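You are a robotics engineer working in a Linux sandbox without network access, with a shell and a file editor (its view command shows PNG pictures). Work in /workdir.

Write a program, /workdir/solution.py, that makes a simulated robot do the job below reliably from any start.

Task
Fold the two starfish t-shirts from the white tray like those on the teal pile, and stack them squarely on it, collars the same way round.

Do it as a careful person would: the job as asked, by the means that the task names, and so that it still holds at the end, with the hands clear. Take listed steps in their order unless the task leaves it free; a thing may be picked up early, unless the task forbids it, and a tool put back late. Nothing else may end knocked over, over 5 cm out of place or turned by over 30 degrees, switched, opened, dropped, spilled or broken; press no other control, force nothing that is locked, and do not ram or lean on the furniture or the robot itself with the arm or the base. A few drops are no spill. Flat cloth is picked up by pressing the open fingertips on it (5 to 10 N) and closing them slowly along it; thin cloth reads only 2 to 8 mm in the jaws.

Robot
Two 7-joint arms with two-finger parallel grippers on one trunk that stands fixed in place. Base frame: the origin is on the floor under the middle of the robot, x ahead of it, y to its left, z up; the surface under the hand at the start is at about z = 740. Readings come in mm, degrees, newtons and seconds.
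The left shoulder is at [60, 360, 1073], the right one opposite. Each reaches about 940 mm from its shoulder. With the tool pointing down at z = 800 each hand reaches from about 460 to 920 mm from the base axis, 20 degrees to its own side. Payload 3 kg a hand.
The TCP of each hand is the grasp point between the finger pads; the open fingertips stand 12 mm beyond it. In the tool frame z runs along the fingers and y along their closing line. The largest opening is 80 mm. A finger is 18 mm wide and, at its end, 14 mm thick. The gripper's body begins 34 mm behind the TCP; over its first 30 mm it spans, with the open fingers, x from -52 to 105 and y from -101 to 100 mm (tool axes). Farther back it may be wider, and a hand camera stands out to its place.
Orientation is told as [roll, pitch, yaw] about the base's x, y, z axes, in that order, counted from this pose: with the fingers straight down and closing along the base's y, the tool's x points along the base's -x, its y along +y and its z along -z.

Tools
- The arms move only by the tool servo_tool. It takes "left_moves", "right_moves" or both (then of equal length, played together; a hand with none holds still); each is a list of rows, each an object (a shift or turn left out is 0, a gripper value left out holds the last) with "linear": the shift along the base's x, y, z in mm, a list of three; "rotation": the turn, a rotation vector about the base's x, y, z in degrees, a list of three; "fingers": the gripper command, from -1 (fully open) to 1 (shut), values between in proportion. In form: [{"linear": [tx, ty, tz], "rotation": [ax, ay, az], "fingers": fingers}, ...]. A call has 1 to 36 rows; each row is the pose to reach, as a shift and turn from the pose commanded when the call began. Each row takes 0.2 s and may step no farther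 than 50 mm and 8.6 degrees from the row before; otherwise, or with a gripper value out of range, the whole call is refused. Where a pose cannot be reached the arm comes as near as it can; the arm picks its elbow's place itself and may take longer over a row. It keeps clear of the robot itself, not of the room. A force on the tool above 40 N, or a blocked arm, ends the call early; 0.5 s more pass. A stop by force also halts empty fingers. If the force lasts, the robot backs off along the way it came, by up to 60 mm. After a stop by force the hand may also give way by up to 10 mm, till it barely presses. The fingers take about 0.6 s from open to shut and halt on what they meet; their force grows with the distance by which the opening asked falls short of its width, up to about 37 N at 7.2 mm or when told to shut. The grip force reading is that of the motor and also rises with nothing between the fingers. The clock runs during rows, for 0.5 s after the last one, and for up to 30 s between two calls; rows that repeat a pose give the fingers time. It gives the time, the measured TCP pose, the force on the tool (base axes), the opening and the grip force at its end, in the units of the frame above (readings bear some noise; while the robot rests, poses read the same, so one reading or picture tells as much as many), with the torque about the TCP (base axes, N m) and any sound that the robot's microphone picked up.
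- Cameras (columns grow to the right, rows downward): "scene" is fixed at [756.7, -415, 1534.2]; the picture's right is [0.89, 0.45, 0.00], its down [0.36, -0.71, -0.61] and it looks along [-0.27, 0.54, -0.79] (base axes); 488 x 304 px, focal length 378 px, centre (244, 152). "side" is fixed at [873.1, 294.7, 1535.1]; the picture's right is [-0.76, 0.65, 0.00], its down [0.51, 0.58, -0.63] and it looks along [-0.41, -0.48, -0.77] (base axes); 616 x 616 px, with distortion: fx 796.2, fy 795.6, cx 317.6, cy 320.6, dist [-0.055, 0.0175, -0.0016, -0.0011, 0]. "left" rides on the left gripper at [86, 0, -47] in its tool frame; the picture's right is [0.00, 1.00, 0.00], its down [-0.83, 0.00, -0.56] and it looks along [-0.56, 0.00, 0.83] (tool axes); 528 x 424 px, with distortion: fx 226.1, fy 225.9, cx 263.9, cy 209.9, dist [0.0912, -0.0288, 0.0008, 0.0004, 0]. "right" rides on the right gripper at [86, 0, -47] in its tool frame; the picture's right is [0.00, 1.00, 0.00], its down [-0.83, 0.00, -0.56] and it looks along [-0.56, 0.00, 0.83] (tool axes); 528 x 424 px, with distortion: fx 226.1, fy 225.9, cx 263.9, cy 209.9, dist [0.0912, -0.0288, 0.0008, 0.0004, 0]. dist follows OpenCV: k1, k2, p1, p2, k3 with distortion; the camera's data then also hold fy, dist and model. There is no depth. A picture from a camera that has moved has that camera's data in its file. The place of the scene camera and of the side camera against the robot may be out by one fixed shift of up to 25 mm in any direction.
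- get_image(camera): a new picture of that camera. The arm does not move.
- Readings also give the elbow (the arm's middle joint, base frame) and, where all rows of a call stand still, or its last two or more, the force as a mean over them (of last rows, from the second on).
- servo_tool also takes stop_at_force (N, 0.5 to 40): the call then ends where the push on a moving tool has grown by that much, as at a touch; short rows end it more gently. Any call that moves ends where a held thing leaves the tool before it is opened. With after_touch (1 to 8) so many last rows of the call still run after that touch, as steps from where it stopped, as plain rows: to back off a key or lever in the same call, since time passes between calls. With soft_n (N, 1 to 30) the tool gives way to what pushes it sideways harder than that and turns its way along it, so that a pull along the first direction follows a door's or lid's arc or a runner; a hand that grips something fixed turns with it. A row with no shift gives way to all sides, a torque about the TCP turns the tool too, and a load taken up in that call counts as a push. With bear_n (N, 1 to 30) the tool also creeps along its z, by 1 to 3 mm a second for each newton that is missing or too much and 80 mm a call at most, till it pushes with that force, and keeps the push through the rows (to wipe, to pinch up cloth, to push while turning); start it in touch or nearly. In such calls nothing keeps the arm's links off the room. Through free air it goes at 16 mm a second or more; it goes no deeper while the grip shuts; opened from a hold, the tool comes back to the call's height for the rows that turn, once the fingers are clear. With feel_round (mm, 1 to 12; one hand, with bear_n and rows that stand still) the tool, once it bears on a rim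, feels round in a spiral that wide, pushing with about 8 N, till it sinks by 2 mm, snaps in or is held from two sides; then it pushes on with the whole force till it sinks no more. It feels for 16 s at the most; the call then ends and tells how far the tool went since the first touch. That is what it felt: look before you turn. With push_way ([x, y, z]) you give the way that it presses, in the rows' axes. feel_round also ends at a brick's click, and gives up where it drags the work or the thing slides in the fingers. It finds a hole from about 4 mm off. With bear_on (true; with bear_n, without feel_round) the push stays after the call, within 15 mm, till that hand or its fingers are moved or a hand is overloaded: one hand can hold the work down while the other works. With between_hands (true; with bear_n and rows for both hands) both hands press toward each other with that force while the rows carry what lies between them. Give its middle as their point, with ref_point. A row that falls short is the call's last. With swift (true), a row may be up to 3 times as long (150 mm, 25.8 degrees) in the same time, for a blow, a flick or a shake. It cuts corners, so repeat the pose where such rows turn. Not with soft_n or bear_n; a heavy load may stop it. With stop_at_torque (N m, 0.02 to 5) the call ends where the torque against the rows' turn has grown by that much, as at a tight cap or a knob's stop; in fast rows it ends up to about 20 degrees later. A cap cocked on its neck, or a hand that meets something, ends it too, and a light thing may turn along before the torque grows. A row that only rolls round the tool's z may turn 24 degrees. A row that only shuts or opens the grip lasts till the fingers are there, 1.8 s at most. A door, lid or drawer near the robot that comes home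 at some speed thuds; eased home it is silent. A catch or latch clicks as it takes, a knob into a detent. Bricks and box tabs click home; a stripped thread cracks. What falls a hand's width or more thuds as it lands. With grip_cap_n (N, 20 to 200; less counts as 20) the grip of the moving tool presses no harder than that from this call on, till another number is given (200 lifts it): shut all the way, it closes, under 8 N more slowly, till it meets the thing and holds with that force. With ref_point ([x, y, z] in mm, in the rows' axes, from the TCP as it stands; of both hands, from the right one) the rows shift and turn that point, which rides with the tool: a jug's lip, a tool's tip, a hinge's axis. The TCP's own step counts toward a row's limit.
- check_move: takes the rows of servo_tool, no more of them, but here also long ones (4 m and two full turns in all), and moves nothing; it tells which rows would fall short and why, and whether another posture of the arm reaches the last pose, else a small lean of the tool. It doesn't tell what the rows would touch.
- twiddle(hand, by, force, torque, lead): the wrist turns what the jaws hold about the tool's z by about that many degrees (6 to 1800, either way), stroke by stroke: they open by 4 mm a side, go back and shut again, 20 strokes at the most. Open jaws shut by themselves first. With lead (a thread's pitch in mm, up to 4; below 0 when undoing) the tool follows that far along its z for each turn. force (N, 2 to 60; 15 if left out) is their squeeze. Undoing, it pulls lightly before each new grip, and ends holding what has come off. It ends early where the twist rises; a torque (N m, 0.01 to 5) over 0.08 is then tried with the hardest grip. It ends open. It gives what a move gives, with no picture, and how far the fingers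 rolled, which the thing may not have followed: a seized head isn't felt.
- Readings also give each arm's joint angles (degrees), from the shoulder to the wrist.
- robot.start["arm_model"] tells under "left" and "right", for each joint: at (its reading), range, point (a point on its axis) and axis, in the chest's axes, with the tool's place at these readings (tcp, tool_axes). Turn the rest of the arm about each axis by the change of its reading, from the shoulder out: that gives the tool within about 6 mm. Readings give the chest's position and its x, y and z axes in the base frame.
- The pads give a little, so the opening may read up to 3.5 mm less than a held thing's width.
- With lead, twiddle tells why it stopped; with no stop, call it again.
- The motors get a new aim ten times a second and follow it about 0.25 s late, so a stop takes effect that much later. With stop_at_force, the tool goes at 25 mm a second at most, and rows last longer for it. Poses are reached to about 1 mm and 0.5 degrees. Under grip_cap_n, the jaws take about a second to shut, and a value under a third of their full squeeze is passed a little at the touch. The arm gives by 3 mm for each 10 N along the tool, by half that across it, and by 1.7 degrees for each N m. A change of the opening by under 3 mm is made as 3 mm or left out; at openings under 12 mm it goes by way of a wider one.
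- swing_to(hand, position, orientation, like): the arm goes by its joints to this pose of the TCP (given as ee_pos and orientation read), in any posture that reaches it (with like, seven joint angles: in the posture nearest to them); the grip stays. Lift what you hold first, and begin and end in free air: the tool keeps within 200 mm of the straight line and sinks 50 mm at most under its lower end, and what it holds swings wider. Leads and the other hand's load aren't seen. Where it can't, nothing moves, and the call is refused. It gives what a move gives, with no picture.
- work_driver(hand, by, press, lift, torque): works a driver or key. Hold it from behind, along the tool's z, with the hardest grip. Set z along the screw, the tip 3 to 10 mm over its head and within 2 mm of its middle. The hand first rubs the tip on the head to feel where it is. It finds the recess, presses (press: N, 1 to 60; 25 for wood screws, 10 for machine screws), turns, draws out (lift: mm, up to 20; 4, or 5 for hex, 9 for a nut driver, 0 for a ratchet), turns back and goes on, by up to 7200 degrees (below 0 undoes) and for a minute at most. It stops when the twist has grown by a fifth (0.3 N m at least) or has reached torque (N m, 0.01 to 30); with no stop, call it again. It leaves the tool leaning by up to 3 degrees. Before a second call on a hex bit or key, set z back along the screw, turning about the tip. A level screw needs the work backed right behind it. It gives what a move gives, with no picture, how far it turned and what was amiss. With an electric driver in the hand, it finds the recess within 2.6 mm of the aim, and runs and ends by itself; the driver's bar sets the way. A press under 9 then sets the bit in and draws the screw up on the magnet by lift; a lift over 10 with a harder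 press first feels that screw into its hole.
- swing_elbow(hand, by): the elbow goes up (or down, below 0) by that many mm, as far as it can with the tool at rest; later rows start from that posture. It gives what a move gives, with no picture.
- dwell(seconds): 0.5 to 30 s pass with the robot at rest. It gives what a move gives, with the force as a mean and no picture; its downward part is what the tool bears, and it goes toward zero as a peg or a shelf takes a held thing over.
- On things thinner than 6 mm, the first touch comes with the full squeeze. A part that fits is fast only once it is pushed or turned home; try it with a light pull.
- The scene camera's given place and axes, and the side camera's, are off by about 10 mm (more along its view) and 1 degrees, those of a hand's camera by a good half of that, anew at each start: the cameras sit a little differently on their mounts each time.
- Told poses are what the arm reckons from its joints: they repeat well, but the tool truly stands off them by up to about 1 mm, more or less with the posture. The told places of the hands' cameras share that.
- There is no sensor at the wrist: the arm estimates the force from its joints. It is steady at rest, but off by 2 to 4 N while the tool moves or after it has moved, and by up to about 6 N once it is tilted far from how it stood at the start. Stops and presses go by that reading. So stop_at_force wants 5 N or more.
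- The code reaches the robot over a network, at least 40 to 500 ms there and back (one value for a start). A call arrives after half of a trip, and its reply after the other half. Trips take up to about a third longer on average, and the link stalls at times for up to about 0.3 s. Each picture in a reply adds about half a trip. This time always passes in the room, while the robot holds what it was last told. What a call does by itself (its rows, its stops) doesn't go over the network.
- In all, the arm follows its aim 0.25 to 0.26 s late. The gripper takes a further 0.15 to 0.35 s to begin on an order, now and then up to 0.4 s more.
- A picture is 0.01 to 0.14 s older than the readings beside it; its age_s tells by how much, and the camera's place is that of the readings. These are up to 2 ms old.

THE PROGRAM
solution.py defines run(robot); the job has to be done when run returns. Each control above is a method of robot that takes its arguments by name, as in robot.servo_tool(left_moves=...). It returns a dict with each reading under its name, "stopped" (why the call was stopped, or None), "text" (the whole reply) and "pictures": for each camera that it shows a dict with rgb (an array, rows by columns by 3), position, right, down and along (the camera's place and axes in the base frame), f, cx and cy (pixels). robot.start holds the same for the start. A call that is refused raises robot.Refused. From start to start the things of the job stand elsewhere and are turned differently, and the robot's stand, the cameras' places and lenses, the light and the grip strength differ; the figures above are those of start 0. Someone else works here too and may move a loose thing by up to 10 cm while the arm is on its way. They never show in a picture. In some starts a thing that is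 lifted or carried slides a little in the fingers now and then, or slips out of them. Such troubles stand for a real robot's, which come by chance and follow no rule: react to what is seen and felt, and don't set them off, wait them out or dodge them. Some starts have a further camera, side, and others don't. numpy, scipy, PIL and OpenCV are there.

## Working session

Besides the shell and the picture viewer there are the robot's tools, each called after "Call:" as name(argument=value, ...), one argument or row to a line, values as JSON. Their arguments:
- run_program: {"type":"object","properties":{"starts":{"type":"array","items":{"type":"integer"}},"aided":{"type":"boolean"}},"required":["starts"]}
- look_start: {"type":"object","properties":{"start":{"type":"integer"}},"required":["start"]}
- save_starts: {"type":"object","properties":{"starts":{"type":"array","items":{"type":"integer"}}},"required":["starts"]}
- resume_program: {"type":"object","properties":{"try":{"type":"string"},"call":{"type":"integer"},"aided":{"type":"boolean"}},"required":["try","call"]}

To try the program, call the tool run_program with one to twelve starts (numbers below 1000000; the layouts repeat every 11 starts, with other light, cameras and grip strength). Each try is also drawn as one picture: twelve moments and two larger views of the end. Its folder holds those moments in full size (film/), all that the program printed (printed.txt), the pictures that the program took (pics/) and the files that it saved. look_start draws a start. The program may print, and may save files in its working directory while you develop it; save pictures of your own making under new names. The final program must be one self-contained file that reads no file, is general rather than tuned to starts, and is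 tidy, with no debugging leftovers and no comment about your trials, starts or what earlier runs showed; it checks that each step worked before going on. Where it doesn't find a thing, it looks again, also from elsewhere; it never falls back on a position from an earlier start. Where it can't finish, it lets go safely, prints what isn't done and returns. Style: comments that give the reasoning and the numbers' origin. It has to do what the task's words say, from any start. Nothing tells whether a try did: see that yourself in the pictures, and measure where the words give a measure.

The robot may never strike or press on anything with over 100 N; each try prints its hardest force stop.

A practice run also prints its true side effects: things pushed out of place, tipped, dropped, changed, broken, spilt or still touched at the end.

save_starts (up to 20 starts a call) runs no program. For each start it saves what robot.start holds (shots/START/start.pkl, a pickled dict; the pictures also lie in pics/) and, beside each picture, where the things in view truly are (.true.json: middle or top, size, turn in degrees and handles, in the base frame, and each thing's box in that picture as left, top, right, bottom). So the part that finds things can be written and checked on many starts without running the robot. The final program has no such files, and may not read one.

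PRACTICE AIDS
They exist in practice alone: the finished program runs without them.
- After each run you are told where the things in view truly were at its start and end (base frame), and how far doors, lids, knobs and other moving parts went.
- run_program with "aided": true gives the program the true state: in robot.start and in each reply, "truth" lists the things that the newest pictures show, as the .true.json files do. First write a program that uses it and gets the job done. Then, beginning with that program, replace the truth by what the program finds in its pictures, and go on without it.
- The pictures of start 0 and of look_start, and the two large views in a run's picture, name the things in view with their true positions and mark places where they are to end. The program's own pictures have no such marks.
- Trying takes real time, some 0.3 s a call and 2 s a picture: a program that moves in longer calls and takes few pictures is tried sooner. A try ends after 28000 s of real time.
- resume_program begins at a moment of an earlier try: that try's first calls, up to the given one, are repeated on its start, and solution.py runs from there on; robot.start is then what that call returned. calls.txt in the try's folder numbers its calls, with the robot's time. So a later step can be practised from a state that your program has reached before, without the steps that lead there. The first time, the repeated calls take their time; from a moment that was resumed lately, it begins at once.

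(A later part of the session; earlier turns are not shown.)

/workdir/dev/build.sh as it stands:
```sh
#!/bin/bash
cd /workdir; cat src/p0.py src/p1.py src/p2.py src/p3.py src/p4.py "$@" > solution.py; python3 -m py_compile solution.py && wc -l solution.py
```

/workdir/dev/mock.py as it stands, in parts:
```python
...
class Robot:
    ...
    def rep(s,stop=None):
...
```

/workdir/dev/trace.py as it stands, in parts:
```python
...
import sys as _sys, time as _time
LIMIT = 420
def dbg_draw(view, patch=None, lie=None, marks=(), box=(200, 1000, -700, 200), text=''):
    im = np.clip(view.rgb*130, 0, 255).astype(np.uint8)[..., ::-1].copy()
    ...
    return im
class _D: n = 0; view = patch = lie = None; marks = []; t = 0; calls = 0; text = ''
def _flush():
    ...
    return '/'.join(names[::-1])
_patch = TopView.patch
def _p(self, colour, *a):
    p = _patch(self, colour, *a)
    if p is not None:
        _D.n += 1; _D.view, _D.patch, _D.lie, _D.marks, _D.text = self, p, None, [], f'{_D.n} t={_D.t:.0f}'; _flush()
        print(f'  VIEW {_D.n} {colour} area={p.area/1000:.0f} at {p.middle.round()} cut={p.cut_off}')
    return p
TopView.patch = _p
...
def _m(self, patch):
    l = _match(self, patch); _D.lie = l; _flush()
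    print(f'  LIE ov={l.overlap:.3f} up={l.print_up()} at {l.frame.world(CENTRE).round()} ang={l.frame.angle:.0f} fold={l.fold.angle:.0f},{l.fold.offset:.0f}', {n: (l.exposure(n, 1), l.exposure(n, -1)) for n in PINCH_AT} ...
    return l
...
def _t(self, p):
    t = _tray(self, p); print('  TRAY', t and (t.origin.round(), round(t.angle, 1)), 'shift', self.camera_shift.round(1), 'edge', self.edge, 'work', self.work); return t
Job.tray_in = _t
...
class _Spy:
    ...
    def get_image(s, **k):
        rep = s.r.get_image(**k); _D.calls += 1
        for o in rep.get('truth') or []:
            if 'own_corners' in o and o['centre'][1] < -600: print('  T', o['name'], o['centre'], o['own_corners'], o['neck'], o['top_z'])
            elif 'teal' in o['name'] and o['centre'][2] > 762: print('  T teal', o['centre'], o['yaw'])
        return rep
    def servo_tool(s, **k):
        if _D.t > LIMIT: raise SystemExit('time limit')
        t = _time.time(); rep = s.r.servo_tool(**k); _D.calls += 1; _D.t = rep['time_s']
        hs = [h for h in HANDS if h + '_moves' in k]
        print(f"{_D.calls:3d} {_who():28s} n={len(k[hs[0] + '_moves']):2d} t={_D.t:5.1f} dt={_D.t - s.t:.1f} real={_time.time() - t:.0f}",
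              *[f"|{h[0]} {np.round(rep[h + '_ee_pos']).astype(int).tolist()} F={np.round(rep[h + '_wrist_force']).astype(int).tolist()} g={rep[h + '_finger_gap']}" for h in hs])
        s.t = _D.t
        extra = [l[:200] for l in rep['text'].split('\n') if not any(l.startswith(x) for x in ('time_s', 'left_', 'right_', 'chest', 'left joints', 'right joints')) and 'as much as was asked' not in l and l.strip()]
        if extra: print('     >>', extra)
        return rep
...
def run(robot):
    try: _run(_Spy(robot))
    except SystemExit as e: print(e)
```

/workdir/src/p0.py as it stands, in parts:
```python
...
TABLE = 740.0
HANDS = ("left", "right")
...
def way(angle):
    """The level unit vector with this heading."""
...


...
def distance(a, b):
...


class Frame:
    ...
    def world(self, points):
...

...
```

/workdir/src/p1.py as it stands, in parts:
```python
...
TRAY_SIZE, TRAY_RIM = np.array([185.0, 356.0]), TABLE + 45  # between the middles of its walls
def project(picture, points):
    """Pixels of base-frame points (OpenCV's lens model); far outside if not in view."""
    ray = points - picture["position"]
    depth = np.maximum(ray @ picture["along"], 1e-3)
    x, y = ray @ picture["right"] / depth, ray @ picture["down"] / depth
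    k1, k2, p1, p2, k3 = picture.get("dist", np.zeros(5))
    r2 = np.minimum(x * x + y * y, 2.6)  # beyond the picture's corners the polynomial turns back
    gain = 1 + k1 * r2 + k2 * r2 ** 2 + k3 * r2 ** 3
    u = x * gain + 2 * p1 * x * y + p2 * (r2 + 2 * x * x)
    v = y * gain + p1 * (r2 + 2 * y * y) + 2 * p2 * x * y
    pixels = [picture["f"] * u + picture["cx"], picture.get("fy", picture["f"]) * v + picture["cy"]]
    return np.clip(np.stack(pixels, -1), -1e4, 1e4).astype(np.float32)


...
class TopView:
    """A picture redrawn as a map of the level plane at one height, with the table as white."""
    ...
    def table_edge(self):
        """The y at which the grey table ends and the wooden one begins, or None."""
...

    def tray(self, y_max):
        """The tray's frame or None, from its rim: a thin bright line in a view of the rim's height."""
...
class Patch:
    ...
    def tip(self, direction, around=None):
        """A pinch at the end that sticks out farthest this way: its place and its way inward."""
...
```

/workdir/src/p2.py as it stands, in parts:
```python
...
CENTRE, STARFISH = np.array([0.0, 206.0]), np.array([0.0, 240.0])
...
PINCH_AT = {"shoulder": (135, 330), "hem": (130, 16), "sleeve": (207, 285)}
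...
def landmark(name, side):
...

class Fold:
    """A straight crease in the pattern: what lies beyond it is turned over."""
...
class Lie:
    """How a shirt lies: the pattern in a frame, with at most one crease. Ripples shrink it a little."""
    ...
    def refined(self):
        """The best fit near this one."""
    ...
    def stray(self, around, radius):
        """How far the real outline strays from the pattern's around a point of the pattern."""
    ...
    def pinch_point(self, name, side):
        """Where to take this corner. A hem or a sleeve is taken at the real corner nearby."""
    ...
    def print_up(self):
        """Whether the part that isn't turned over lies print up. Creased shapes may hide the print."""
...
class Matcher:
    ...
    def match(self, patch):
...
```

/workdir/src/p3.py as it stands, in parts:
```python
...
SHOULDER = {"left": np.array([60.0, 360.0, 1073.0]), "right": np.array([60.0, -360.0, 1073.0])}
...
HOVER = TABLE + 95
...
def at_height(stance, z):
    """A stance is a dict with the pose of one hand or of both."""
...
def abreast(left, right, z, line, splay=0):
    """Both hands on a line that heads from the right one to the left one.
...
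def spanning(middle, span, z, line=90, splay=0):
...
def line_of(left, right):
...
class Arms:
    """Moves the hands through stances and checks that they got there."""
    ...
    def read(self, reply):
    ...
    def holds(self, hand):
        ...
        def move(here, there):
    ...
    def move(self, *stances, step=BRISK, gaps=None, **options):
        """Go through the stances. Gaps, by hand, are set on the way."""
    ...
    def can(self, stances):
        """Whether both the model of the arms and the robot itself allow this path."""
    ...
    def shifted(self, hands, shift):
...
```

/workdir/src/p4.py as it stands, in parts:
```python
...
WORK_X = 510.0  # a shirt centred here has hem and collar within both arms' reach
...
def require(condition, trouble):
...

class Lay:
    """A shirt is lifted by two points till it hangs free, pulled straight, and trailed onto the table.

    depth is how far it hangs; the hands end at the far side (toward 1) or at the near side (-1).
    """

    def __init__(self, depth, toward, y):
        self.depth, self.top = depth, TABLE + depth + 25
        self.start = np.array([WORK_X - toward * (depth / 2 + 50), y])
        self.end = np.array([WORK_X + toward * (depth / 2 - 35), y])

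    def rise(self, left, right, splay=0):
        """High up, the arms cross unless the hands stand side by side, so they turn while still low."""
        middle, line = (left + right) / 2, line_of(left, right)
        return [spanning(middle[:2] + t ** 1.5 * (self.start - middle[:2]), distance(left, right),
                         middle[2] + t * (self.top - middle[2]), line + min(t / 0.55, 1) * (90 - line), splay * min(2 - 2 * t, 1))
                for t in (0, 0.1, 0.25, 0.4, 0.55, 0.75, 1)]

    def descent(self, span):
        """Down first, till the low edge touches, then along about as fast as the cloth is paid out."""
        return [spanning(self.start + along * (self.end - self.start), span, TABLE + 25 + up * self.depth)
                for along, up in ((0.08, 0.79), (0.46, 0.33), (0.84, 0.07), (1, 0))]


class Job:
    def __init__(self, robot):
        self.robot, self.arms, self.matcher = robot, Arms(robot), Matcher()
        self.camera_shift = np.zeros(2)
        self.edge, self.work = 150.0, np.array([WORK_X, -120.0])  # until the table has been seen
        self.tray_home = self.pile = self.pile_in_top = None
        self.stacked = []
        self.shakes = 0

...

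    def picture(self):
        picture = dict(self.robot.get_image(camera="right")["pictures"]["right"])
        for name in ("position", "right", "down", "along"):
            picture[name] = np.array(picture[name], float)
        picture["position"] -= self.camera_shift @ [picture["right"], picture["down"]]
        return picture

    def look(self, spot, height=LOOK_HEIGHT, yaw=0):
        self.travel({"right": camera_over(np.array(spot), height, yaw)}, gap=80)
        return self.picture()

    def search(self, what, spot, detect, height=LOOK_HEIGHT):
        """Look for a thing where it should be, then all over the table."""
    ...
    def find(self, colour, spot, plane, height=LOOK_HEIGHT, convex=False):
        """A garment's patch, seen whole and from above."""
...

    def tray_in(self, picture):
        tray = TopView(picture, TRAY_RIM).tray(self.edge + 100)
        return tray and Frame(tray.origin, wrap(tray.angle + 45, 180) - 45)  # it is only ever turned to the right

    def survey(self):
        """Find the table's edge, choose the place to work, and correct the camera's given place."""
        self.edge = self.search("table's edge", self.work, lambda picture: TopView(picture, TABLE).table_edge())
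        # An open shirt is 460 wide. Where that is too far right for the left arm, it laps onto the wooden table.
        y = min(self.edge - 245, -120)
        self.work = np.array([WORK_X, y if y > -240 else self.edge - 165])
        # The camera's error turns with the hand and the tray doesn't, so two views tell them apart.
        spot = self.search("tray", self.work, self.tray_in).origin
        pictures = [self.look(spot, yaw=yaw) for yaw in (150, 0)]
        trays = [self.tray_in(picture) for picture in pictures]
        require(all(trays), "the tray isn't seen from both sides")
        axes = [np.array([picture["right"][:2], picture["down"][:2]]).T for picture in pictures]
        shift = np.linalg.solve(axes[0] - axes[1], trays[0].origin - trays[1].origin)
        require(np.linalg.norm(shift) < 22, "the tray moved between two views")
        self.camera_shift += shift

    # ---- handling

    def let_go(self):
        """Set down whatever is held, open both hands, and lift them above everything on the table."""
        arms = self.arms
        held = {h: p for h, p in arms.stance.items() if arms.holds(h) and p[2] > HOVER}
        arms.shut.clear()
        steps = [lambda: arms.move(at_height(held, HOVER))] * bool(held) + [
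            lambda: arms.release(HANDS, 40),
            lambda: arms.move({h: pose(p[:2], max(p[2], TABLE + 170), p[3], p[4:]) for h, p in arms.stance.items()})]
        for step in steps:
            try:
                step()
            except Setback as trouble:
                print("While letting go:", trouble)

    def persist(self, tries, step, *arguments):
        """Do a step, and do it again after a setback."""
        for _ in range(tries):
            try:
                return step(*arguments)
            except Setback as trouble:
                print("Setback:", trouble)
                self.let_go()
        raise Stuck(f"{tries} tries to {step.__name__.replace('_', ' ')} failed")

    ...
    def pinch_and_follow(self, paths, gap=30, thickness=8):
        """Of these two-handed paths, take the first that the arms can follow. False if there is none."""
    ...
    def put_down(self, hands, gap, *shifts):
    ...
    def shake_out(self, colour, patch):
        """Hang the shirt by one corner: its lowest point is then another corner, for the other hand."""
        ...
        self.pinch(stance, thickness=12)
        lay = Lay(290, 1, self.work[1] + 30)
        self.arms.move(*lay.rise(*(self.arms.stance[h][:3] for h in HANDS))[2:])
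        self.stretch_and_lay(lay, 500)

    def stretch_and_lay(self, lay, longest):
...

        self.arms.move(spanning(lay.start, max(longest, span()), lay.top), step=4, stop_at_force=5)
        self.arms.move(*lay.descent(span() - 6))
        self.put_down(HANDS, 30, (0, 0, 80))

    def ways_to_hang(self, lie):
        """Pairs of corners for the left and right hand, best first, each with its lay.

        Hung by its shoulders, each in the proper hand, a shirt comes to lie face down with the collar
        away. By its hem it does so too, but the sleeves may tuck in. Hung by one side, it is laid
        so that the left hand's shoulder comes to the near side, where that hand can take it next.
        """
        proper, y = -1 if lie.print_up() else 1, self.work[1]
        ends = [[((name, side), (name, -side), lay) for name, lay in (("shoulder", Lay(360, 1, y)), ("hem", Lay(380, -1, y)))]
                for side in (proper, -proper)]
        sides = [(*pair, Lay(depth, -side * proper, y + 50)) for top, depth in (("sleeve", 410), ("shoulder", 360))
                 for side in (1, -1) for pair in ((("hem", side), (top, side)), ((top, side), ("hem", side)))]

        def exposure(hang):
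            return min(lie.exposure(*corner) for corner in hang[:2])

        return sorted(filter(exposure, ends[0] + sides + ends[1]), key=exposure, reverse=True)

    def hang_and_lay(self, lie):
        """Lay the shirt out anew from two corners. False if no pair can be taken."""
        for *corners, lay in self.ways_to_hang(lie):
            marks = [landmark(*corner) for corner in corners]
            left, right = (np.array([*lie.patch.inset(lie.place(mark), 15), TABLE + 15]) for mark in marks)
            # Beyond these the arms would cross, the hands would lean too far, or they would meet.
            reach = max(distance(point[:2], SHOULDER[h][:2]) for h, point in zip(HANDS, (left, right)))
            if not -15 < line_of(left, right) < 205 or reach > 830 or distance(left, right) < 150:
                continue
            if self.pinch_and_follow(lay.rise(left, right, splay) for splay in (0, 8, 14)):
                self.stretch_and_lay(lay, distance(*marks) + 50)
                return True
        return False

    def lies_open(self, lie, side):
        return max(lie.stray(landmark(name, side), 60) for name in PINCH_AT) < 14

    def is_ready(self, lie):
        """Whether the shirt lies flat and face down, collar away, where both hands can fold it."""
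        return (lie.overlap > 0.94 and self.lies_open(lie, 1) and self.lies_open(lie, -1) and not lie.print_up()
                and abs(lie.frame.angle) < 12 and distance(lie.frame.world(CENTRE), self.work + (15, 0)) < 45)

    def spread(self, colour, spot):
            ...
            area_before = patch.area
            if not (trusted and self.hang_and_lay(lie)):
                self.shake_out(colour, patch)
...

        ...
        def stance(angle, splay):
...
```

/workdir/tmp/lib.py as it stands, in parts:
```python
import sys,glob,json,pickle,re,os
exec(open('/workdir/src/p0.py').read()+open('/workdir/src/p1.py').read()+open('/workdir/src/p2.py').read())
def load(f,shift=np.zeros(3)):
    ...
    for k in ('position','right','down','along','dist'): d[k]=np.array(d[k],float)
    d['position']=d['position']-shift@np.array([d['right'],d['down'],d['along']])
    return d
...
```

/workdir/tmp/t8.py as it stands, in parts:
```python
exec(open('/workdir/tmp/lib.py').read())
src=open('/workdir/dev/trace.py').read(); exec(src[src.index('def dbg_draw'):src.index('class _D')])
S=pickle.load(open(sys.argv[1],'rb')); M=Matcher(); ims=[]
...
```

View /workdir/tmp/a.png

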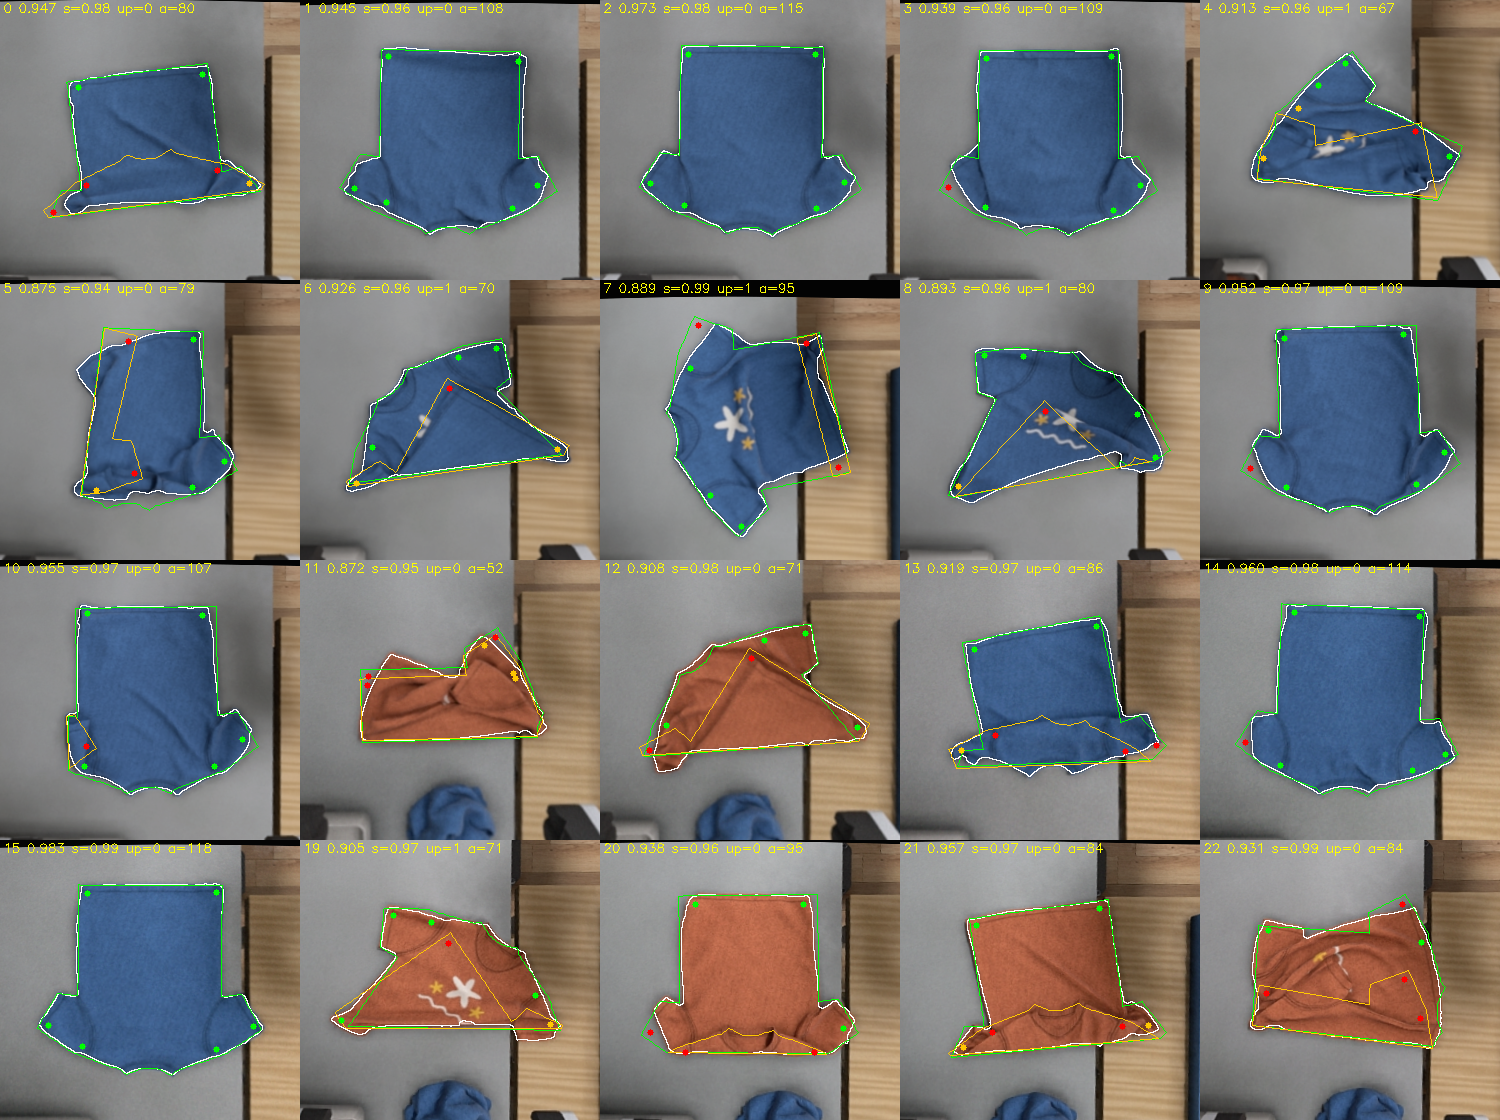

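```bash
cd /workdir; python3 - <<'E'
s=open('src/p4.py').read()
a=s.index('class Lay:'); b=s.index('class Job:')
s=s[:a]+'''class Lay:
    """A shirt is lifted by two points till it hangs free, pulled straight, and trailed onto the table.

    It hangs so deep and is to lie about the middle. The hands stand on the line, and end at
    the far side (toward 1) or at the near side (-1).
    """

    def __init__(self, middle, depth, toward, line=90):
        self.depth, self.top, self.line = depth, TABLE + depth + 30, line
        self.course = toward * way(line - 90)
        self.start, self.end = middle - (depth / 2 + 80) * self.course, middle + (depth / 2 - 10) * self.course

    def rise(self, left, right, splay=0):
        """High up, the arms cross unless the hands stand side by side, so they turn while still low."""
        middle, line = (left + right) / 2, line_of(left, right)
        return [spanning(middle[:2] + t ** 1.5 * (self.start - middle[:2]), distance(left, right),
                         middle[2] + t * (self.top - middle[2]), line + min(t / 0.55, 1) * (self.line - line),
                         splay * min(2 - 2 * t, 1))
                for t in (0, 0.1, 0.25, 0.4, 0.55, 0.75, 1)]

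    def descent(self, span):
        """Along faster than down, so that the low edge always trails and can't tuck under."""
        return [spanning(self.end, span - 15, TABLE + 25, self.line)]


'''+s[b:]
s=s.replace("self.camera_shift = np.zeros(2)","self.camera_shift = np.zeros(3)")
a=s.index('    def picture(self):'); b=s.index('    def look(')
s=s[:a]+'''    def picture(self):
        picture = dict(self.robot.get_image(camera="right")["pictures"]["right"])
        picture["axes"] = np.array([picture[name] for name in ("right", "down", "along")], float)
        picture["position"] = np.array(picture["position"], float) - self.camera_shift @ picture["axes"]
        return picture

'''+s[b:]
a=s.index('    def tray_in('); b=s.index('    # ---- handling')
s=s[:a]+'''    def tray_in(self, picture):
        return TopView(picture, TRAY_RIM).tray(self.edge + 100)

    def find_work_place(self):
        self.edge = self.search("table's edge", self.work, lambda picture: TopView(picture, TABLE).table_edge())
        # An open shirt is 460 wide. Where that is too far right for the left arm, it laps onto the wooden table.
        y = min(self.edge - 245, -120)
        self.work = np.array([WORK_X, y if y > -225 else self.edge - 165])

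    def survey(self):
        """Correct the camera's given place by two views of the tray, and choose the place to work."""
        self.find_work_place()
        spot = self.search("tray", self.work, self.tray_in).origin
        pictures = [self.look(spot, yaw=yaw) for yaw in (150, 0)]
        total = np.zeros(3)
        for _ in range(2):
            trays = [self.tray_in(picture) for picture in pictures]
            require(all(trays), "the tray isn't seen from both sides")
            # The error across the view turns with the hand and the tray doesn't; that along it shows in the size.
            turned = (pictures[0]["axes"] - pictures[1]["axes"])[:2, :2].T
            too_near = (pictures[0]["position"][2] - TRAY_RIM) * (2 / (trays[0].scale + trays[1].scale) - 1)
            shift = np.array([*np.linalg.solve(turned, trays[0].origin - trays[1].origin), too_near])
            total += shift
            for picture in pictures:
                picture["position"] -= shift @ picture["axes"]
        require(np.linalg.norm(total[:2]) < 22 and abs(trays[0].angle - trays[1].angle) < 2, "the tray moved between two views")
        self.camera_shift += total
        self.find_work_place()

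'''+s[b:]
s=s.replace('''        held = {h: p for h, p in arms.stance.items() if arms.holds(h) and p[2] > HOVER}
        arms.shut.clear()
        steps = [lambda: arms.move(at_height(held, HOVER))] * bool(held) + [
''','''        held = [p for h, p in arms.stance.items() if arms.holds(h) and p[2] > HOVER + 40]
        arms.shut.clear()
        # A hanging shirt is brought down toward the middle of the table, away from its edge.
        steps = [lambda: arms.move(at_height(arms.shifted(HANDS, (WORK_X - held[0][0], 0, 0)), HOVER))] * bool(held) + [
''')
s=s.replace("lay = Lay(290, 1, self.work[1] + 30)","lay = Lay(self.work + (-20, 30), 290, 1)")
s=s.replace("max(longest, span()), lay.top), step=4","max(longest, span()), lay.top, lay.line), step=4").replace("lay.descent(span() - 6)","lay.descent(span())")
a=s.index('    def ways_to_hang('); b=s.index('    def lies_open(')
s=s[:a]+'''    def ways_to_hang(self, lie):
        """Pairs of corners for the left and right hand, best first, each with its lay.

        Hung by its shoulders, each in the proper hand, a shirt comes to lie face down with the collar
        away. By its hem it does so too, but the sleeves may tuck in. Hung by one side, it is laid
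        aslant with the left hand's shoulder on the near side, where that hand can take it next.
        """
        proper = -1 if lie.print_up() else 1
        by_shoulders, by_hem = Lay(self.work - (10, 0), 330, 1), Lay(self.work + (10, 0), 367, -1)
        ends = [[(("shoulder", side), ("shoulder", -side), by_shoulders), (("hem", side), ("hem", -side), by_hem)]
                for side in (proper, -proper)]
        sides = [(*pair, Lay(self.work + (0, 20), depth, -side * proper, line=65))
                 for top, depth in (("sleeve", 400), ("shoulder", 360)) for side in (1, -1)
                 for pair in ((("hem", side), (top, side)), ((top, side), ("hem", side)))]

        def exposure(hang):
            return min(lie.exposure(*corner) for corner in hang[:2])

        return sorted(filter(exposure, ends[0] + sides + ends[1]), key=exposure, reverse=True)

    def hang_and_lay(self, lie, hangs):
        """Lay the shirt out anew by the first pair of corners that can be taken. False if none can."""
        for *corners, lay in hangs:
            left, right = (np.array([*lie.pinch_point(*corner), TABLE + 15]) for corner in corners)
            # Beyond these the arms would cross, the hands would lean too far, or they would meet.
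            reach = max(distance(point[:2], SHOULDER[h][:2]) for h, point in zip(HANDS, (left, right)))
            if not -15 < line_of(left, right) < 205 or reach > 830 or distance(left, right) < 150:
                continue
            if self.pinch_and_follow(lay.rise(left, right, splay) for splay in (0, 8, 14)):
                self.stretch_and_lay(lay, distance(*(landmark(*corner) for corner in corners)) + 50)
                return True
        return False

    def draw_sleeves_out(self, lie):
        """Pinch both sleeves' tips and pull them apart, just above the table."""
        tips = [lie.patch.tip(side * lie.frame.left + 0.3 * lie.frame.along)[0] for side in (1, -1)]
        line, middle = lie.frame.angle + 90, lie.frame.world((0, PINCH_AT["sleeve"][1] + 8))
        path = [abreast(*tips, TABLE + 15, line), abreast(*tips, TABLE + 40, line)]
        require(self.pinch_and_follow([path]), "the hands can't reach the sleeves")
        self.arms.move(spanning(middle, 2 * PINCH_AT["sleeve"][0] + 30, TABLE + 35, line), step=4, stop_at_force=5)
        span = distance(*(self.arms.stance[h][:2] for h in HANDS))
        self.arms.move(spanning(middle, span - 12, TABLE + 22, line))
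        self.put_down(HANDS, 30, (0, 0, 80))

'''+s[b:]
s=s.replace("self.hang_and_lay(lie))","self.hang_and_lay(lie, self.ways_to_hang(lie)))")
open('src/p4.py','w').write(s)
s=open('src/p1.py').read()
s=s.replace('''    ray = points - picture["position"]
    depth = np.maximum(ray @ picture["along"], 1e-3)
    x, y = ray @ picture["right"] / depth, ray @ picture["down"] / depth
''','''    x, y, depth = np.moveaxis((points - picture["position"]) @ picture["axes"].T, -1, 0)
    x, y = x / np.maximum(depth, 1e-3), y / np.maximum(depth, 1e-3)
''')
open('src/p1.py','w').write(s)
s=open('tmp/lib.py').read()
s=s.replace("    d['position']=d['position']-shift@","    d['axes']=np.array([d['right'],d['down'],d['along']])\n    d['position']=d['position']-shift@")
open('tmp/lib.py','w').write(s)

s=open('dev/trace.py').read()
s=s.replace("LIMIT = 420\n",'''import pickle as _pickle, builtins as _b, os as _os
LIMIT, REAL = 1500, 7200
START = int(_os.getcwd().split('start')[-1]) if 'start' in _os.getcwd() else 0
_T0 = _time.time()
def print(*a):
    with open('log.txt', 'a') as f: _b.print(*a, file=f)
''')
s=s.replace("calls = 0; text = ''","calls = 0; text = ''; truth = None; pic = None")
s=s.replace('''        print(f'  VIEW {_D.n} {colour} area={p.area/1000:.0f} at {p.middle.round()} cut={p.cut_off}')
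''','''        o = next((o for o in _D.truth or [] if o['name'].startswith(colour + ' t-')), None)
        print(f'  VIEW {_D.n} {colour} area={p.area/1000:.0f} at {p.middle.round()} cut={p.cut_off}', o and f"open={o['lies_open']} top={o['top_z']}")
        _pickle.dump(dict(pic=_D.pic, truth=_D.truth, colour=colour, args=a, t=_D.t, call=_D.calls, plane=_D.plane), open(f'v{_D.n:03d}.pkl', 'wb'))
''')
s=s.replace("_patch = TopView.patch\n",'''_tv = TopView.__init__
def _ti(self, picture, height):
    _D.pic, _D.plane = picture, height; _tv(self, picture, height)
TopView.__init__ = _ti
_patch = TopView.patch
''')
s=s.replace("        for o in rep.get('truth') or []:","        _D.truth = rep.get('truth')\n        for o in rep.get('truth') or []:")
s=s.replace("if _D.t > LIMIT: raise","if _D.t > LIMIT or _time.time() - _T0 > REAL: raise")
s=s.replace("f'  LIE ov={l.overlap:.3f} up","f'  LIE ov={l.overlap:.3f} s={l.frame.scale:.2f} up")
s=s.replace("except SystemExit as e: print(e)","except SystemExit as e: print(e)\n    _b.print('end', _D.t, round(_time.time() - _T0))")
s=s.replace("round(t.angle, 1)), 'shift'","round(t.angle, 1), round(t.scale, 3)), 'shift'")
open('dev/trace.py','w').write(s)
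E
cat > dev/w3.py <<'E'
REAL = 4500
_rng = np.random.default_rng(START)
class _V: profile = 'straight'; relax = 15; lean = 0
def _descent(self, span):
    L = np.linalg.norm(self.end - self.start)
    pts = {'straight': [(0.5, TABLE + 25 + (self.top - TABLE - 25)/2), (1, TABLE + 25)],
           'concave': [(0.12, TABLE + 25 + .84*self.depth), (0.5, TABLE + 25 + .33*self.depth), (0.85, TABLE + 25 + .07*self.depth), (1, TABLE + 25)],
           'convex': [(0.5, TABLE + 25 + .65*self.depth), (1 - 30/L, TABLE + 95), (1, TABLE + 25)]}[_V.profile]
    out = []
    for t, z in pts:
        st = spanning(self.start + t*(self.end - self.start), span - (6 + (_V.relax - 6)*t*t), z, self.line)
        out.append({h: p + (0, 0, 0, 0, *(_V.lean*t*self.course)) for h, p in st.items()})
    return out
Lay.descent = _descent
def _do(self):
    self.persist(3, self.survey)
    self.persist(3, self.slide_tray, True)
    colour = 'orange' if START % 3 == 0 else 'blue'
    spot = np.array([800, self.edge - 450 if colour == 'orange' else self.edge - 130]); last = None; best = 0; stale = 0
    while True:
        try:
            patch, spot = self.find(colour, spot, TABLE + 5), self.work
            lie = self.matcher.match(patch)
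            flat = Lie(patch, lie.frame, Fold()).refined()
            strays = [round(float(flat.stray(landmark(n, s), 60))) for s in (1, -1) for n in PINCH_AT]
            print('RESULT', last, f'view={_D.n} area={patch.area/1000:.0f} ov={flat.overlap:.3f} s={flat.frame.scale:.3f} off={(flat.frame.world(CENTRE) - self.work).round()} ang={flat.frame.angle:.0f} up={lie.print_up()}', strays)
            _V.profile, _V.relax, _V.lean = str(_rng.choice(['straight', 'concave', 'convex'])), int(_rng.choice([6, 24])), int(_rng.choice([0, 18]))
            near = flat.overlap > 0.89 and abs(flat.frame.angle) < 25 and not flat.print_up()
            across = int(_rng.choice([118, 135, 150])) if near else 122
            PINCH_AT['shoulder'] = (across, 373 - (across - 58)*34/97 - 16)
            hangs = self.ways_to_hang(lie)
            if near and last and last[0] != 'pull' and max(strays[2], strays[5]) > 11 and _rng.random() < 0.7:
                last = ('pull',); self.draw_sleeves_out(flat); continue
            if near and _rng.random() < 0.25: hangs = [h for h in hangs if h[0][0] == 'hem'] + hangs
            stale = 0 if patch.area > 1.05*best or near else stale + 1
            best = max(best, patch.area)
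            done = False
            if lie.overlap > 0.86 and stale < 3:
                for h in hangs:
                    last = (h[0][0] + '-' + h[1][0], 'near' if near else 'far', across, _V.profile, _V.relax, _V.lean)
                    print('TRY', h[:2])
                    if self.hang_and_lay(lie, [h]): done = True; break
            if not done:
                last = ('shake', _V.profile, _V.relax, _V.lean); best = stale = 0
                self.shake_out(colour, patch)
        except Setback as e:
            print('Setback:', e); self.let_go(); last = ('setback',)
Job.do = _do
E
cat dev/mock.py; dev/build.sh dev/trace.py dev/w3.py
```

```text
"""Kinematic mock with drawn pictures: exercises the code paths, not the physics."""
import sys, os; sys.path.insert(0,'/workdir'); sys.path.insert(0,'/workdir/dev')
import numpy as np, cv2, glob
import solution as S
from vis import load
from scipy.spatial.transform import Rotation as Rot
os.makedirs('/workdir/tmp/mock',exist_ok=True); os.chdir('/workdir/tmp/mock')
R='/workdir/runs/'
class Robot:
    class Refused(Exception): pass
    def __init__(s):
        s.p={'left':np.array([546.,206,1098]),'right':np.array([490.,-247,1068])}; s.R={h:Rot.identity() for h in s.p}; s.gap={h:80. for h in s.p}; s.t=0; s.start=s.rep(); s.stage=0
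        s.low=1e9
    def rep(s,stop=None):
        d=dict(time_s=round(s.t,1),stopped=stop,text='time_s')
        for h in s.p: d.update({h+'_ee_pos':s.p[h].round(1).tolist(),h+'_orientation':s.R[h].as_euler('xyz',degrees=True).tolist(),h+'_wrist_force':[0,0,0],h+'_finger_gap':s.gap[h]})
        return d
    def check_move(s,**k): return dict(text='every row is in reach')
    def servo_tool(s,**k):
        n=len(k.get('left_moves') or k['right_moves']); assert 1<=n<=36; p0=dict(s.p); R0=dict(s.R); m=3 if k.get('swift') else 1; c=1e9; tl=0
        a=S.Arms.__new__(S.Arms)
        for i in range(n):
            for h in s.p:
                if h+'_moves' in k:
                    assert len(k[h+'_moves'])==n
                    r=k[h+'_moves'][i]; p=p0[h]+r.get('linear',[0,0,0]); Q=Rot.from_rotvec(r.get('rotation',[0,0,0]),degrees=True)*R0[h]
                    assert np.linalg.norm(p-s.p[h])<=50*m and np.degrees((Q*s.R[h].inv()).magnitude())<=8.6*m,(i,h)
                    s.p[h],s.R[h]=p,Q
                    if 'fingers' in r: s.gap[h]=max(3,40*(1-r['fingers']))
            a.read(s.rep()); c=min(c,S.clearance([a.stance]))
            for h,p in a.stance.items():
                if p[2]<800: tl=max(tl,np.linalg.norm(p[4:]))
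                assert abs(p[3]-S.in_roll_range(h,p,p[3]))<1e-6 and abs(p[3]-S.bearing(h,p)-(-45 if h=='left' else 45))<160,(h,p)
        s.t+=.2*n+.7; rep=s.rep()
        if c<50 or tl>20: rep['text']+=f'\nCLEAR {c:.0f} TILT {tl:.0f}'
        return rep
    def get_image(s,camera):
        f=sys._getframe(); names=[]
        while f: names.append(f.f_code.co_name); f=f.f_back
        if 'survey' in names or 'slide_tray' in names:
            pic=load(sorted(glob.glob(R+'005_start5/pics/*right.png'))[2])
            if 'survey' in names:
                T=s.R['right']*S.STRAIGHT_DOWN; pic=dict(pic)
            if 'slide_tray' in names and s.gap['right']==80 and abs(s.p['right'][0]-570)>100: pic=load(R+'009_start5/pics/088_right.png')
        elif 'find_pile' in names: pic=load(R+'017_start5/pics/139_right.png') if s.stage>=len(SEQ) else load(sorted(glob.glob(R+'005_start5/pics/*right.png'))[1])
        else:
            if s.stage>=len(SEQ): raise SystemExit('end of mock')
            pic=load(R+SEQ[s.stage]); s.stage+=1
        return dict(pictures={camera:pic})
heap=sorted(glob.glob(R+'005_start5/pics/*right.png'))[2][len(R):]
tail=sorted(glob.glob(R+'006_start5/pics/*right.png'))
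rope=[f for f in sorted(glob.glob(R+'006_start5/pics/*left.png')) if '/000_' not in f][1][len(R):]
SEQ=[heap]*4+[rope,tail[3][len(R):],'006_start5/pics/042_right.png','006_start5/pics/042_right.png','007_start5/pics/056_right.png','008_start5/pics/074_right.png','009_start5/pics/088_right.png','009_start5/pics/098_right.png','009_start5/pics/108_right.png','014_start5/pics/123_right.png','017_start5/pics/139_right.png']
def survey(self):
    self.edge=50; self.work=np.array([510.,-195])
    for y in (150,0): self.tray_in(self.look((460,-130),yaw=y))
S.Job.survey=survey
real=S.require
def soft(c,t):
    if not c: print('   (would raise)',t)
S.require=soft
S.LIMIT=1e9
S.run(Robot())
1235 solution.py
```

```bash
cd /workdir; python3 - <<'E'
s=open('dev/mock.py').read()
a=s.index('    def get_image'); 
s=s[:a]+'''    def get_image(s,camera):
        f=sys._getframe(); names=[]
        while f: names.append(f.f_code.co_name); f=f.f_back
        if 'survey' in names or 'slide_tray' in names:
            fs=sorted(glob.glob(R+'018_start22/pics/*right.png')); a=S.Arms.__new__(S.Arms); a.read(s.rep())
            pic=load(fs[3] if a.stance['right'][3]>100 else fs[6] if s.p['right'][0]>700 else fs[4] if abs(s.p['right'][0]-511)<15 else fs[2])
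        elif 'find_pile' in names: pic=load(sorted(glob.glob(R+'005_start0/pics/*right.png'))[1])
        elif 'shake_out' in names and 'find' not in names: pic=load(R+'018_start22/pics/051_right.png')
        else:
            if s.stage>=len(SEQ): raise SystemExit('end of mock')
            pic=load(SEQ[s.stage]); s.stage+=1
        return dict(pictures={camera:pic})
import pickle
SEQ=[x[0] for x in pickle.load(open('/workdir/tmp/set1.pkl','rb'))]
if len(sys.argv)>1: SEQ=[R+f for f in sys.argv[1:]]
_patch=S.TopView.patch
S.TopView.patch=lambda self,c,*a: _patch(self,c,*a) or _patch(self,'orange' if c=='blue' else 'blue',*a)
def soft(c,t):
    if not c: S.print('   (would raise)',t)
S.require=soft
S.LIMIT=1e9; S.START=1
if os.path.exists('log.txt'): os.remove('log.txt')
S.run(Robot())
'''
open('dev/mock.py','w').write(s)
E
ls runs/018_start22/pics | grep right.png | tr '\n' ' '; time python3 dev/mock.py; grep -E "TRAY|RESULT|TRY|CAN|CLEAR|raise|Setback|end" tmp/mock/log.txt | cut -c1-170
```

```text
000_right.png 002_right.png 004_right.png 007_right.png 009_right.png 012_right.png 022_right.png 025_right.png 027_right.png 029_right.png 032_right.png 043_right.png 051_right.png 065_right.png 079_right.png 093_right.png 101_right.png   TRAY (array([ 450., -192.]), np.float64(-11.7), np.float64(0.995)) shift [0. 0. 0.] edge 43.0 work [ 510. -202.]
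  TRAY (array([ 453., -190.]), np.float64(-11.6), np.float64(0.997)) shift [0. 0. 0.] edge 43.0 work [ 510. -202.]
  TRAY (array([ 448., -191.]), np.float64(-11.7), np.float64(0.998)) shift [0. 0. 0.] edge 43.0 work [ 510. -202.]
  TRAY (array([ 451., -190.]), np.float64(-11.7), np.float64(1.001)) shift [0. 0. 0.] edge 43.0 work [ 510. -202.]
  TRAY (array([ 450., -190.]), np.float64(-11.7), np.float64(1.002)) shift [0. 0. 0.] edge 43.0 work [ 510. -202.]
  TRAY (array([ 452., -190.]), np.float64(-11.7), np.float64(0.997)) shift [-1.6 -2.4  0.6] edge 45.0 work [ 510. -200.]
  TRAY (array([ 884., -424.]), np.float64(-90.7), np.float64(1.003)) shift [-1.6 -2.4  0.6] edge 45.0 work [ 510. -200.]
RESULT None view=2 area=106 ov=0.946 s=0.954 off=[24. 88.] ang=-1 up=False [2, 9, 20, 7, 3, 5]
TRY (('hem', 1), ('hem', -1))
  CAN True 91 
RESULT ('hem-hem', 'near', 118, 'convex', 24, 18) view=3 area=113 ov=0.974 s=0.979 off=[33. 72.] ang=-1 up=False [3, 3, 10, 8, 4, 5]
TRY (('shoulder', 1), ('shoulder', -1))
  CAN True 126 
RESULT ('shoulder-shoulder', 'near', 150, 'straight', 6, 0) view=4 area=107 ov=0.936 s=0.961 off=[29. 71.] ang=-1 up=False [2, 4, 13, 18, 3, 30]
  CAN True 183 
RESULT ('pull',) view=5 area=66 ov=0.716 s=0.877 off=[42. 71.] ang=-135 up=True [7, 95, 9, 41, 6, 72]
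TRY (('hem', -1), ('sleeve', -1))
  CAN True 101 Traceback (most recent call last):
  File "/workdir/dev/mock.py", line 59, in <module>
    S.run(Robot())
    ~~~~~^^^^^^^^^
  File "/workdir/solution.py", line 1185, in run
    try: _run(_Spy(robot))
         ~~~~^^^^^^^^^^^^^
  File "/workdir/solution.py", line 1065, in run
    job.do()
    ~~~~~~^^
  File "/workdir/solution.py", line 1229, in _do
    if self.hang_and_lay(lie, [h]): done = True; break
       ~~~~~~~~~~~~~~~~~^^^^^^^^^^
  File "/workdir/solution.py", line 878, in hang_and_lay
    self.stretch_and_lay(lay, distance(*(landmark(*corner) for corner in corners)) + 50)
    ~~~~~~~~~~~~~~~~~~~~^^^^^^^^^^^^^^^^^^^^^^^^^^^^^^^^^^^^^^^^^^^^^^^^^^^^^^^^^^^^^^^^
  File "/workdir/solution.py", line 845, in stretch_and_lay
    self.arms.move(spanning(lay.start, max(longest, span()), lay.top, lay.line), step=4, stop_at_force=5)
    ~~~~~~~~~~~~~~^^^^^^^^^^^^^^^^^^^^^^^^^^^^^^^^^^^^^^^^^^^^^^^^^^^^^^^^^^^^^^^^^^^^^^^^^^^^^^^^^^^^^^^
  File "/workdir/solution.py", line 553, in move
    if self.call(moves, **options):
       ~~~~~~~~~^^^^^^^^^^^^^^^^^^
  File "/workdir/solution.py", line 531, in call
    self.read(self.robot.servo_tool(**moves, **options))
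              ~~~~~~~~~~~~~~~~~~~~~^^^^^^^^^^^^^^^^^^^^
  File "/workdir/solution.py", line 1175, in servo_tool
    t = _time.time(); rep = s.r.servo_tool(**k); _D.calls += 1; _D.t = rep['time_s']
                            ~~~~~~~~~~~~~~^^^^^
  File "/workdir/dev/mock.py", line 27, in servo_tool
    assert np.linalg.norm(p-s.p[h])<=50*m and np.degrees((Q*s.R[h].inv()).magnitude())<=8.6*m,(i,h)
           ^^^^^^^^^^^^^^^^^^^^^^^^^^^^^^^^^^^^^^^^^^^^^^^^^^^^^^^^^^^^^^^^^^^^^^^^^^^^^^^^^^
AssertionError: (0, 'left')

real	0m7.989s
user	0m8.396s
sys	0m0.200s
```

```bash
cd /workdir; python3 - <<'E'
s=open('src/p4.py').read()
s=s.replace("self.depth, self.top, self.line = depth, TABLE + depth + 30, line","self.depth, self.top, self.line = depth, TABLE + depth + 22, line")
s=s.replace("middle - (depth / 2 + 80) * self.course, middle + (depth / 2 - 10) * self.course","middle - (depth / 2 + 70) * self.course, middle + (depth / 2 - 5) * self.course")
s=s.replace("Lay(self.work - (10, 0), 330, 1), Lay(self.work + (10, 0), 367, -1)","Lay(self.work - (15, 0), 335, 1), Lay(self.work - (15, 0), 367, -1)")
s=s.replace('''        sides = [(*pair, Lay(self.work + (0, 20), depth, -side * proper, line=65))
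                 for top, depth in (("sleeve", 400), ("shoulder", 360)) for side in (1, -1)
                 for pair in ((("hem", side), (top, side)), ((top, side), ("hem", side)))]
''','''        sides = [(*[(top, side), ("hem", side)][::order], Lay(self.work + (10, 20), depth, 1, 90 + 20 * side * proper))
                 for top, depth in (("sleeve", 395), ("shoulder", 355)) for order in (1, -1) for side in (1, -1)]
''')
s=s.replace('''        aslant with the left hand's shoulder on the near side, where that hand can take it next.''','''        aslant, turned toward where the proper hands can take its shoulders next.''')
s=s.replace("lay = Lay(self.work + (-20, 30), 290, 1)","lay = Lay(self.work + (10, 30), 295, 1)")
open('src/p4.py','w').write(s)
E
dev/build.sh dev/trace.py dev/w3.py;  time python3 dev/mock.py; grep -E "RESULT|TRY|CAN|CLEAR|raise|Setback|end" tmp/mock/log.txt | cut -c1-130
```

```text
1234 solution.py
end 337.9 19
RESULT None view=2 area=106 ov=0.946 s=0.954 off=[24. 88.] ang=-1 up=False [2, 9, 20, 7, 3, 5]
TRY (('hem', 1), ('hem', -1))
  CAN True 92 
RESULT ('hem-hem', 'near', 118, 'convex', 24, 18) view=3 area=113 ov=0.974 s=0.979 off=[33. 72.] ang=-1 up=False [3, 3, 10, 8, 4, 
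TRY (('shoulder', 1), ('shoulder', -1))
  CAN True 126 
RESULT ('shoulder-shoulder', 'near', 150, 'straight', 6, 0) view=4 area=107 ov=0.936 s=0.961 off=[29. 71.] ang=-1 up=False [2, 4, 
  CAN True 183 
RESULT ('pull',) view=5 area=66 ov=0.716 s=0.877 off=[42. 71.] ang=-135 up=True [7, 95, 9, 41, 6, 72]
TRY (('sleeve', -1), ('hem', -1))
TRY (('hem', -1), ('sleeve', -1))
  CAN True 78 
RESULT ('hem-sleeve', 'far', 122, 'concave', 24, 0) view=6 area=78 ov=0.798 s=0.902 off=[23. 24.] ang=2 up=False [8, 3, 13, 10, 46
TRY (('sleeve', 1), ('hem', 1))
  CAN True 40 
     >> ['CLEAR 40 TILT 0']
     >> ['CLEAR 40 TILT 0']
     >> ['CLEAR 40 TILT 0']
     >> ['CLEAR 43 TILT 0']
RESULT ('sleeve-hem', 'far', 122, 'convex', 24, 0) view=7 area=69 ov=0.663 s=0.917 off=[54. 85.] ang=-134 up=True [10, 151, 12, 19
RESULT ('shake', 'concave', 24, 18) view=9 area=94 ov=0.848 s=0.922 off=[-24.  97.] ang=-76 up=True [2, 16, 15, 26, 15, 38]
TRY (('shoulder', -1), ('shoulder', 1))
  CAN False -27 
  CAN True 12 
     >> ['CLEAR 12 TILT 0']
     >> ['CLEAR 21 TILT 8']
     >> ['CLEAR 29 TILT 8']
     >> ['CLEAR 32 TILT 8']
RESULT ('shoulder-shoulder', 'far', 122, 'straight', 24, 18) view=10 area=80 ov=0.712 s=0.952 off=[54. 74.] ang=152 up=True [6, 4,
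TRY (('shoulder', -1), ('shoulder', 1))
  CAN True 100 
RESULT ('shoulder-shoulder', 'far', 122, 'convex', 6, 0) view=11 area=109 ov=0.952 s=0.967 off=[ 18. -11.] ang=2 up=False [6, 8, 1
  CAN True 188 
RESULT ('pull',) view=12 area=107 ov=0.921 s=0.970 off=[22. -8.] ang=1 up=False [7, 11, 9, 10, 5, 52]
TRY (('shoulder', 1), ('shoulder', -1))
  CAN True 66 
RESULT ('shoulder-shoulder', 'near', 118, 'straight', 6, 0) view=14 area=23 ov=0.228 s=0.942 off=[373.  21.] ang=-22 up=True [149,
RESULT ('shake', 'straight', 24, 18) view=19 area=94 ov=0.800 s=0.956 off=[ 22. -55.] ang=-1 up=False [38, 28, 92, 5, 19, 13]
TRY (('sleeve', -1), ('hem', -1))
TRY (('hem', -1), ('sleeve', -1))
  CAN True 16 
     >> ['CLEAR 16 TILT 0']
     >> ['CLEAR 25 TILT 0']
     >> ['CLEAR 31 TILT 0']
     >> ['CLEAR 32 TILT 0']
RESULT ('hem-sleeve', 'far', 122, 'straight', 24, 18) view=20 area=94 ov=0.800 s=0.963 off=[ 19. -53.] ang=1 up=False [43, 24, 98,
TRY (('sleeve', -1), ('hem', -1))
TRY (('hem', -1), ('sleeve', -1))
  CAN True 17 
     >> ['CLEAR 17 TILT 0']
     >> ['CLEAR 25 TILT 0']
     >> ['CLEAR 32 TILT 0']
     >> ['CLEAR 33 TILT 0']
RESULT ('hem-sleeve', 'far', 122, 'concave', 6, 18) view=21 area=94 ov=0.798 s=0.970 off=[ 20. -43.] ang=-0 up=False [55, 39, 109,
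TRY (('sleeve', -1), ('hem', -1))
TRY (('hem', -1), ('sleeve', -1))
  CAN True 18 
     >> ['CLEAR 18 TILT 0']
     >> ['CLEAR 26 TILT 0']
     >> ['CLEAR 32 TILT 0']
     >> ['CLEAR 33 TILT 0']
RESULT ('hem-sleeve', 'far', 122, 'convex', 24, 0) view=23 area=29 ov=0.261 s=0.962 off=[113. 433.] ang=-90 up=False [42, 236, 8, 
     >> ['CLEAR -12 TILT 0']
     >> ['CLEAR -23 TILT 0']
     >> ['CLEAR 0 TILT 0']
     >> ['CLEAR -17 TILT 0']
end of mock
real	0m19.630s
user	0m21.050s
sys	0m0.356s
```

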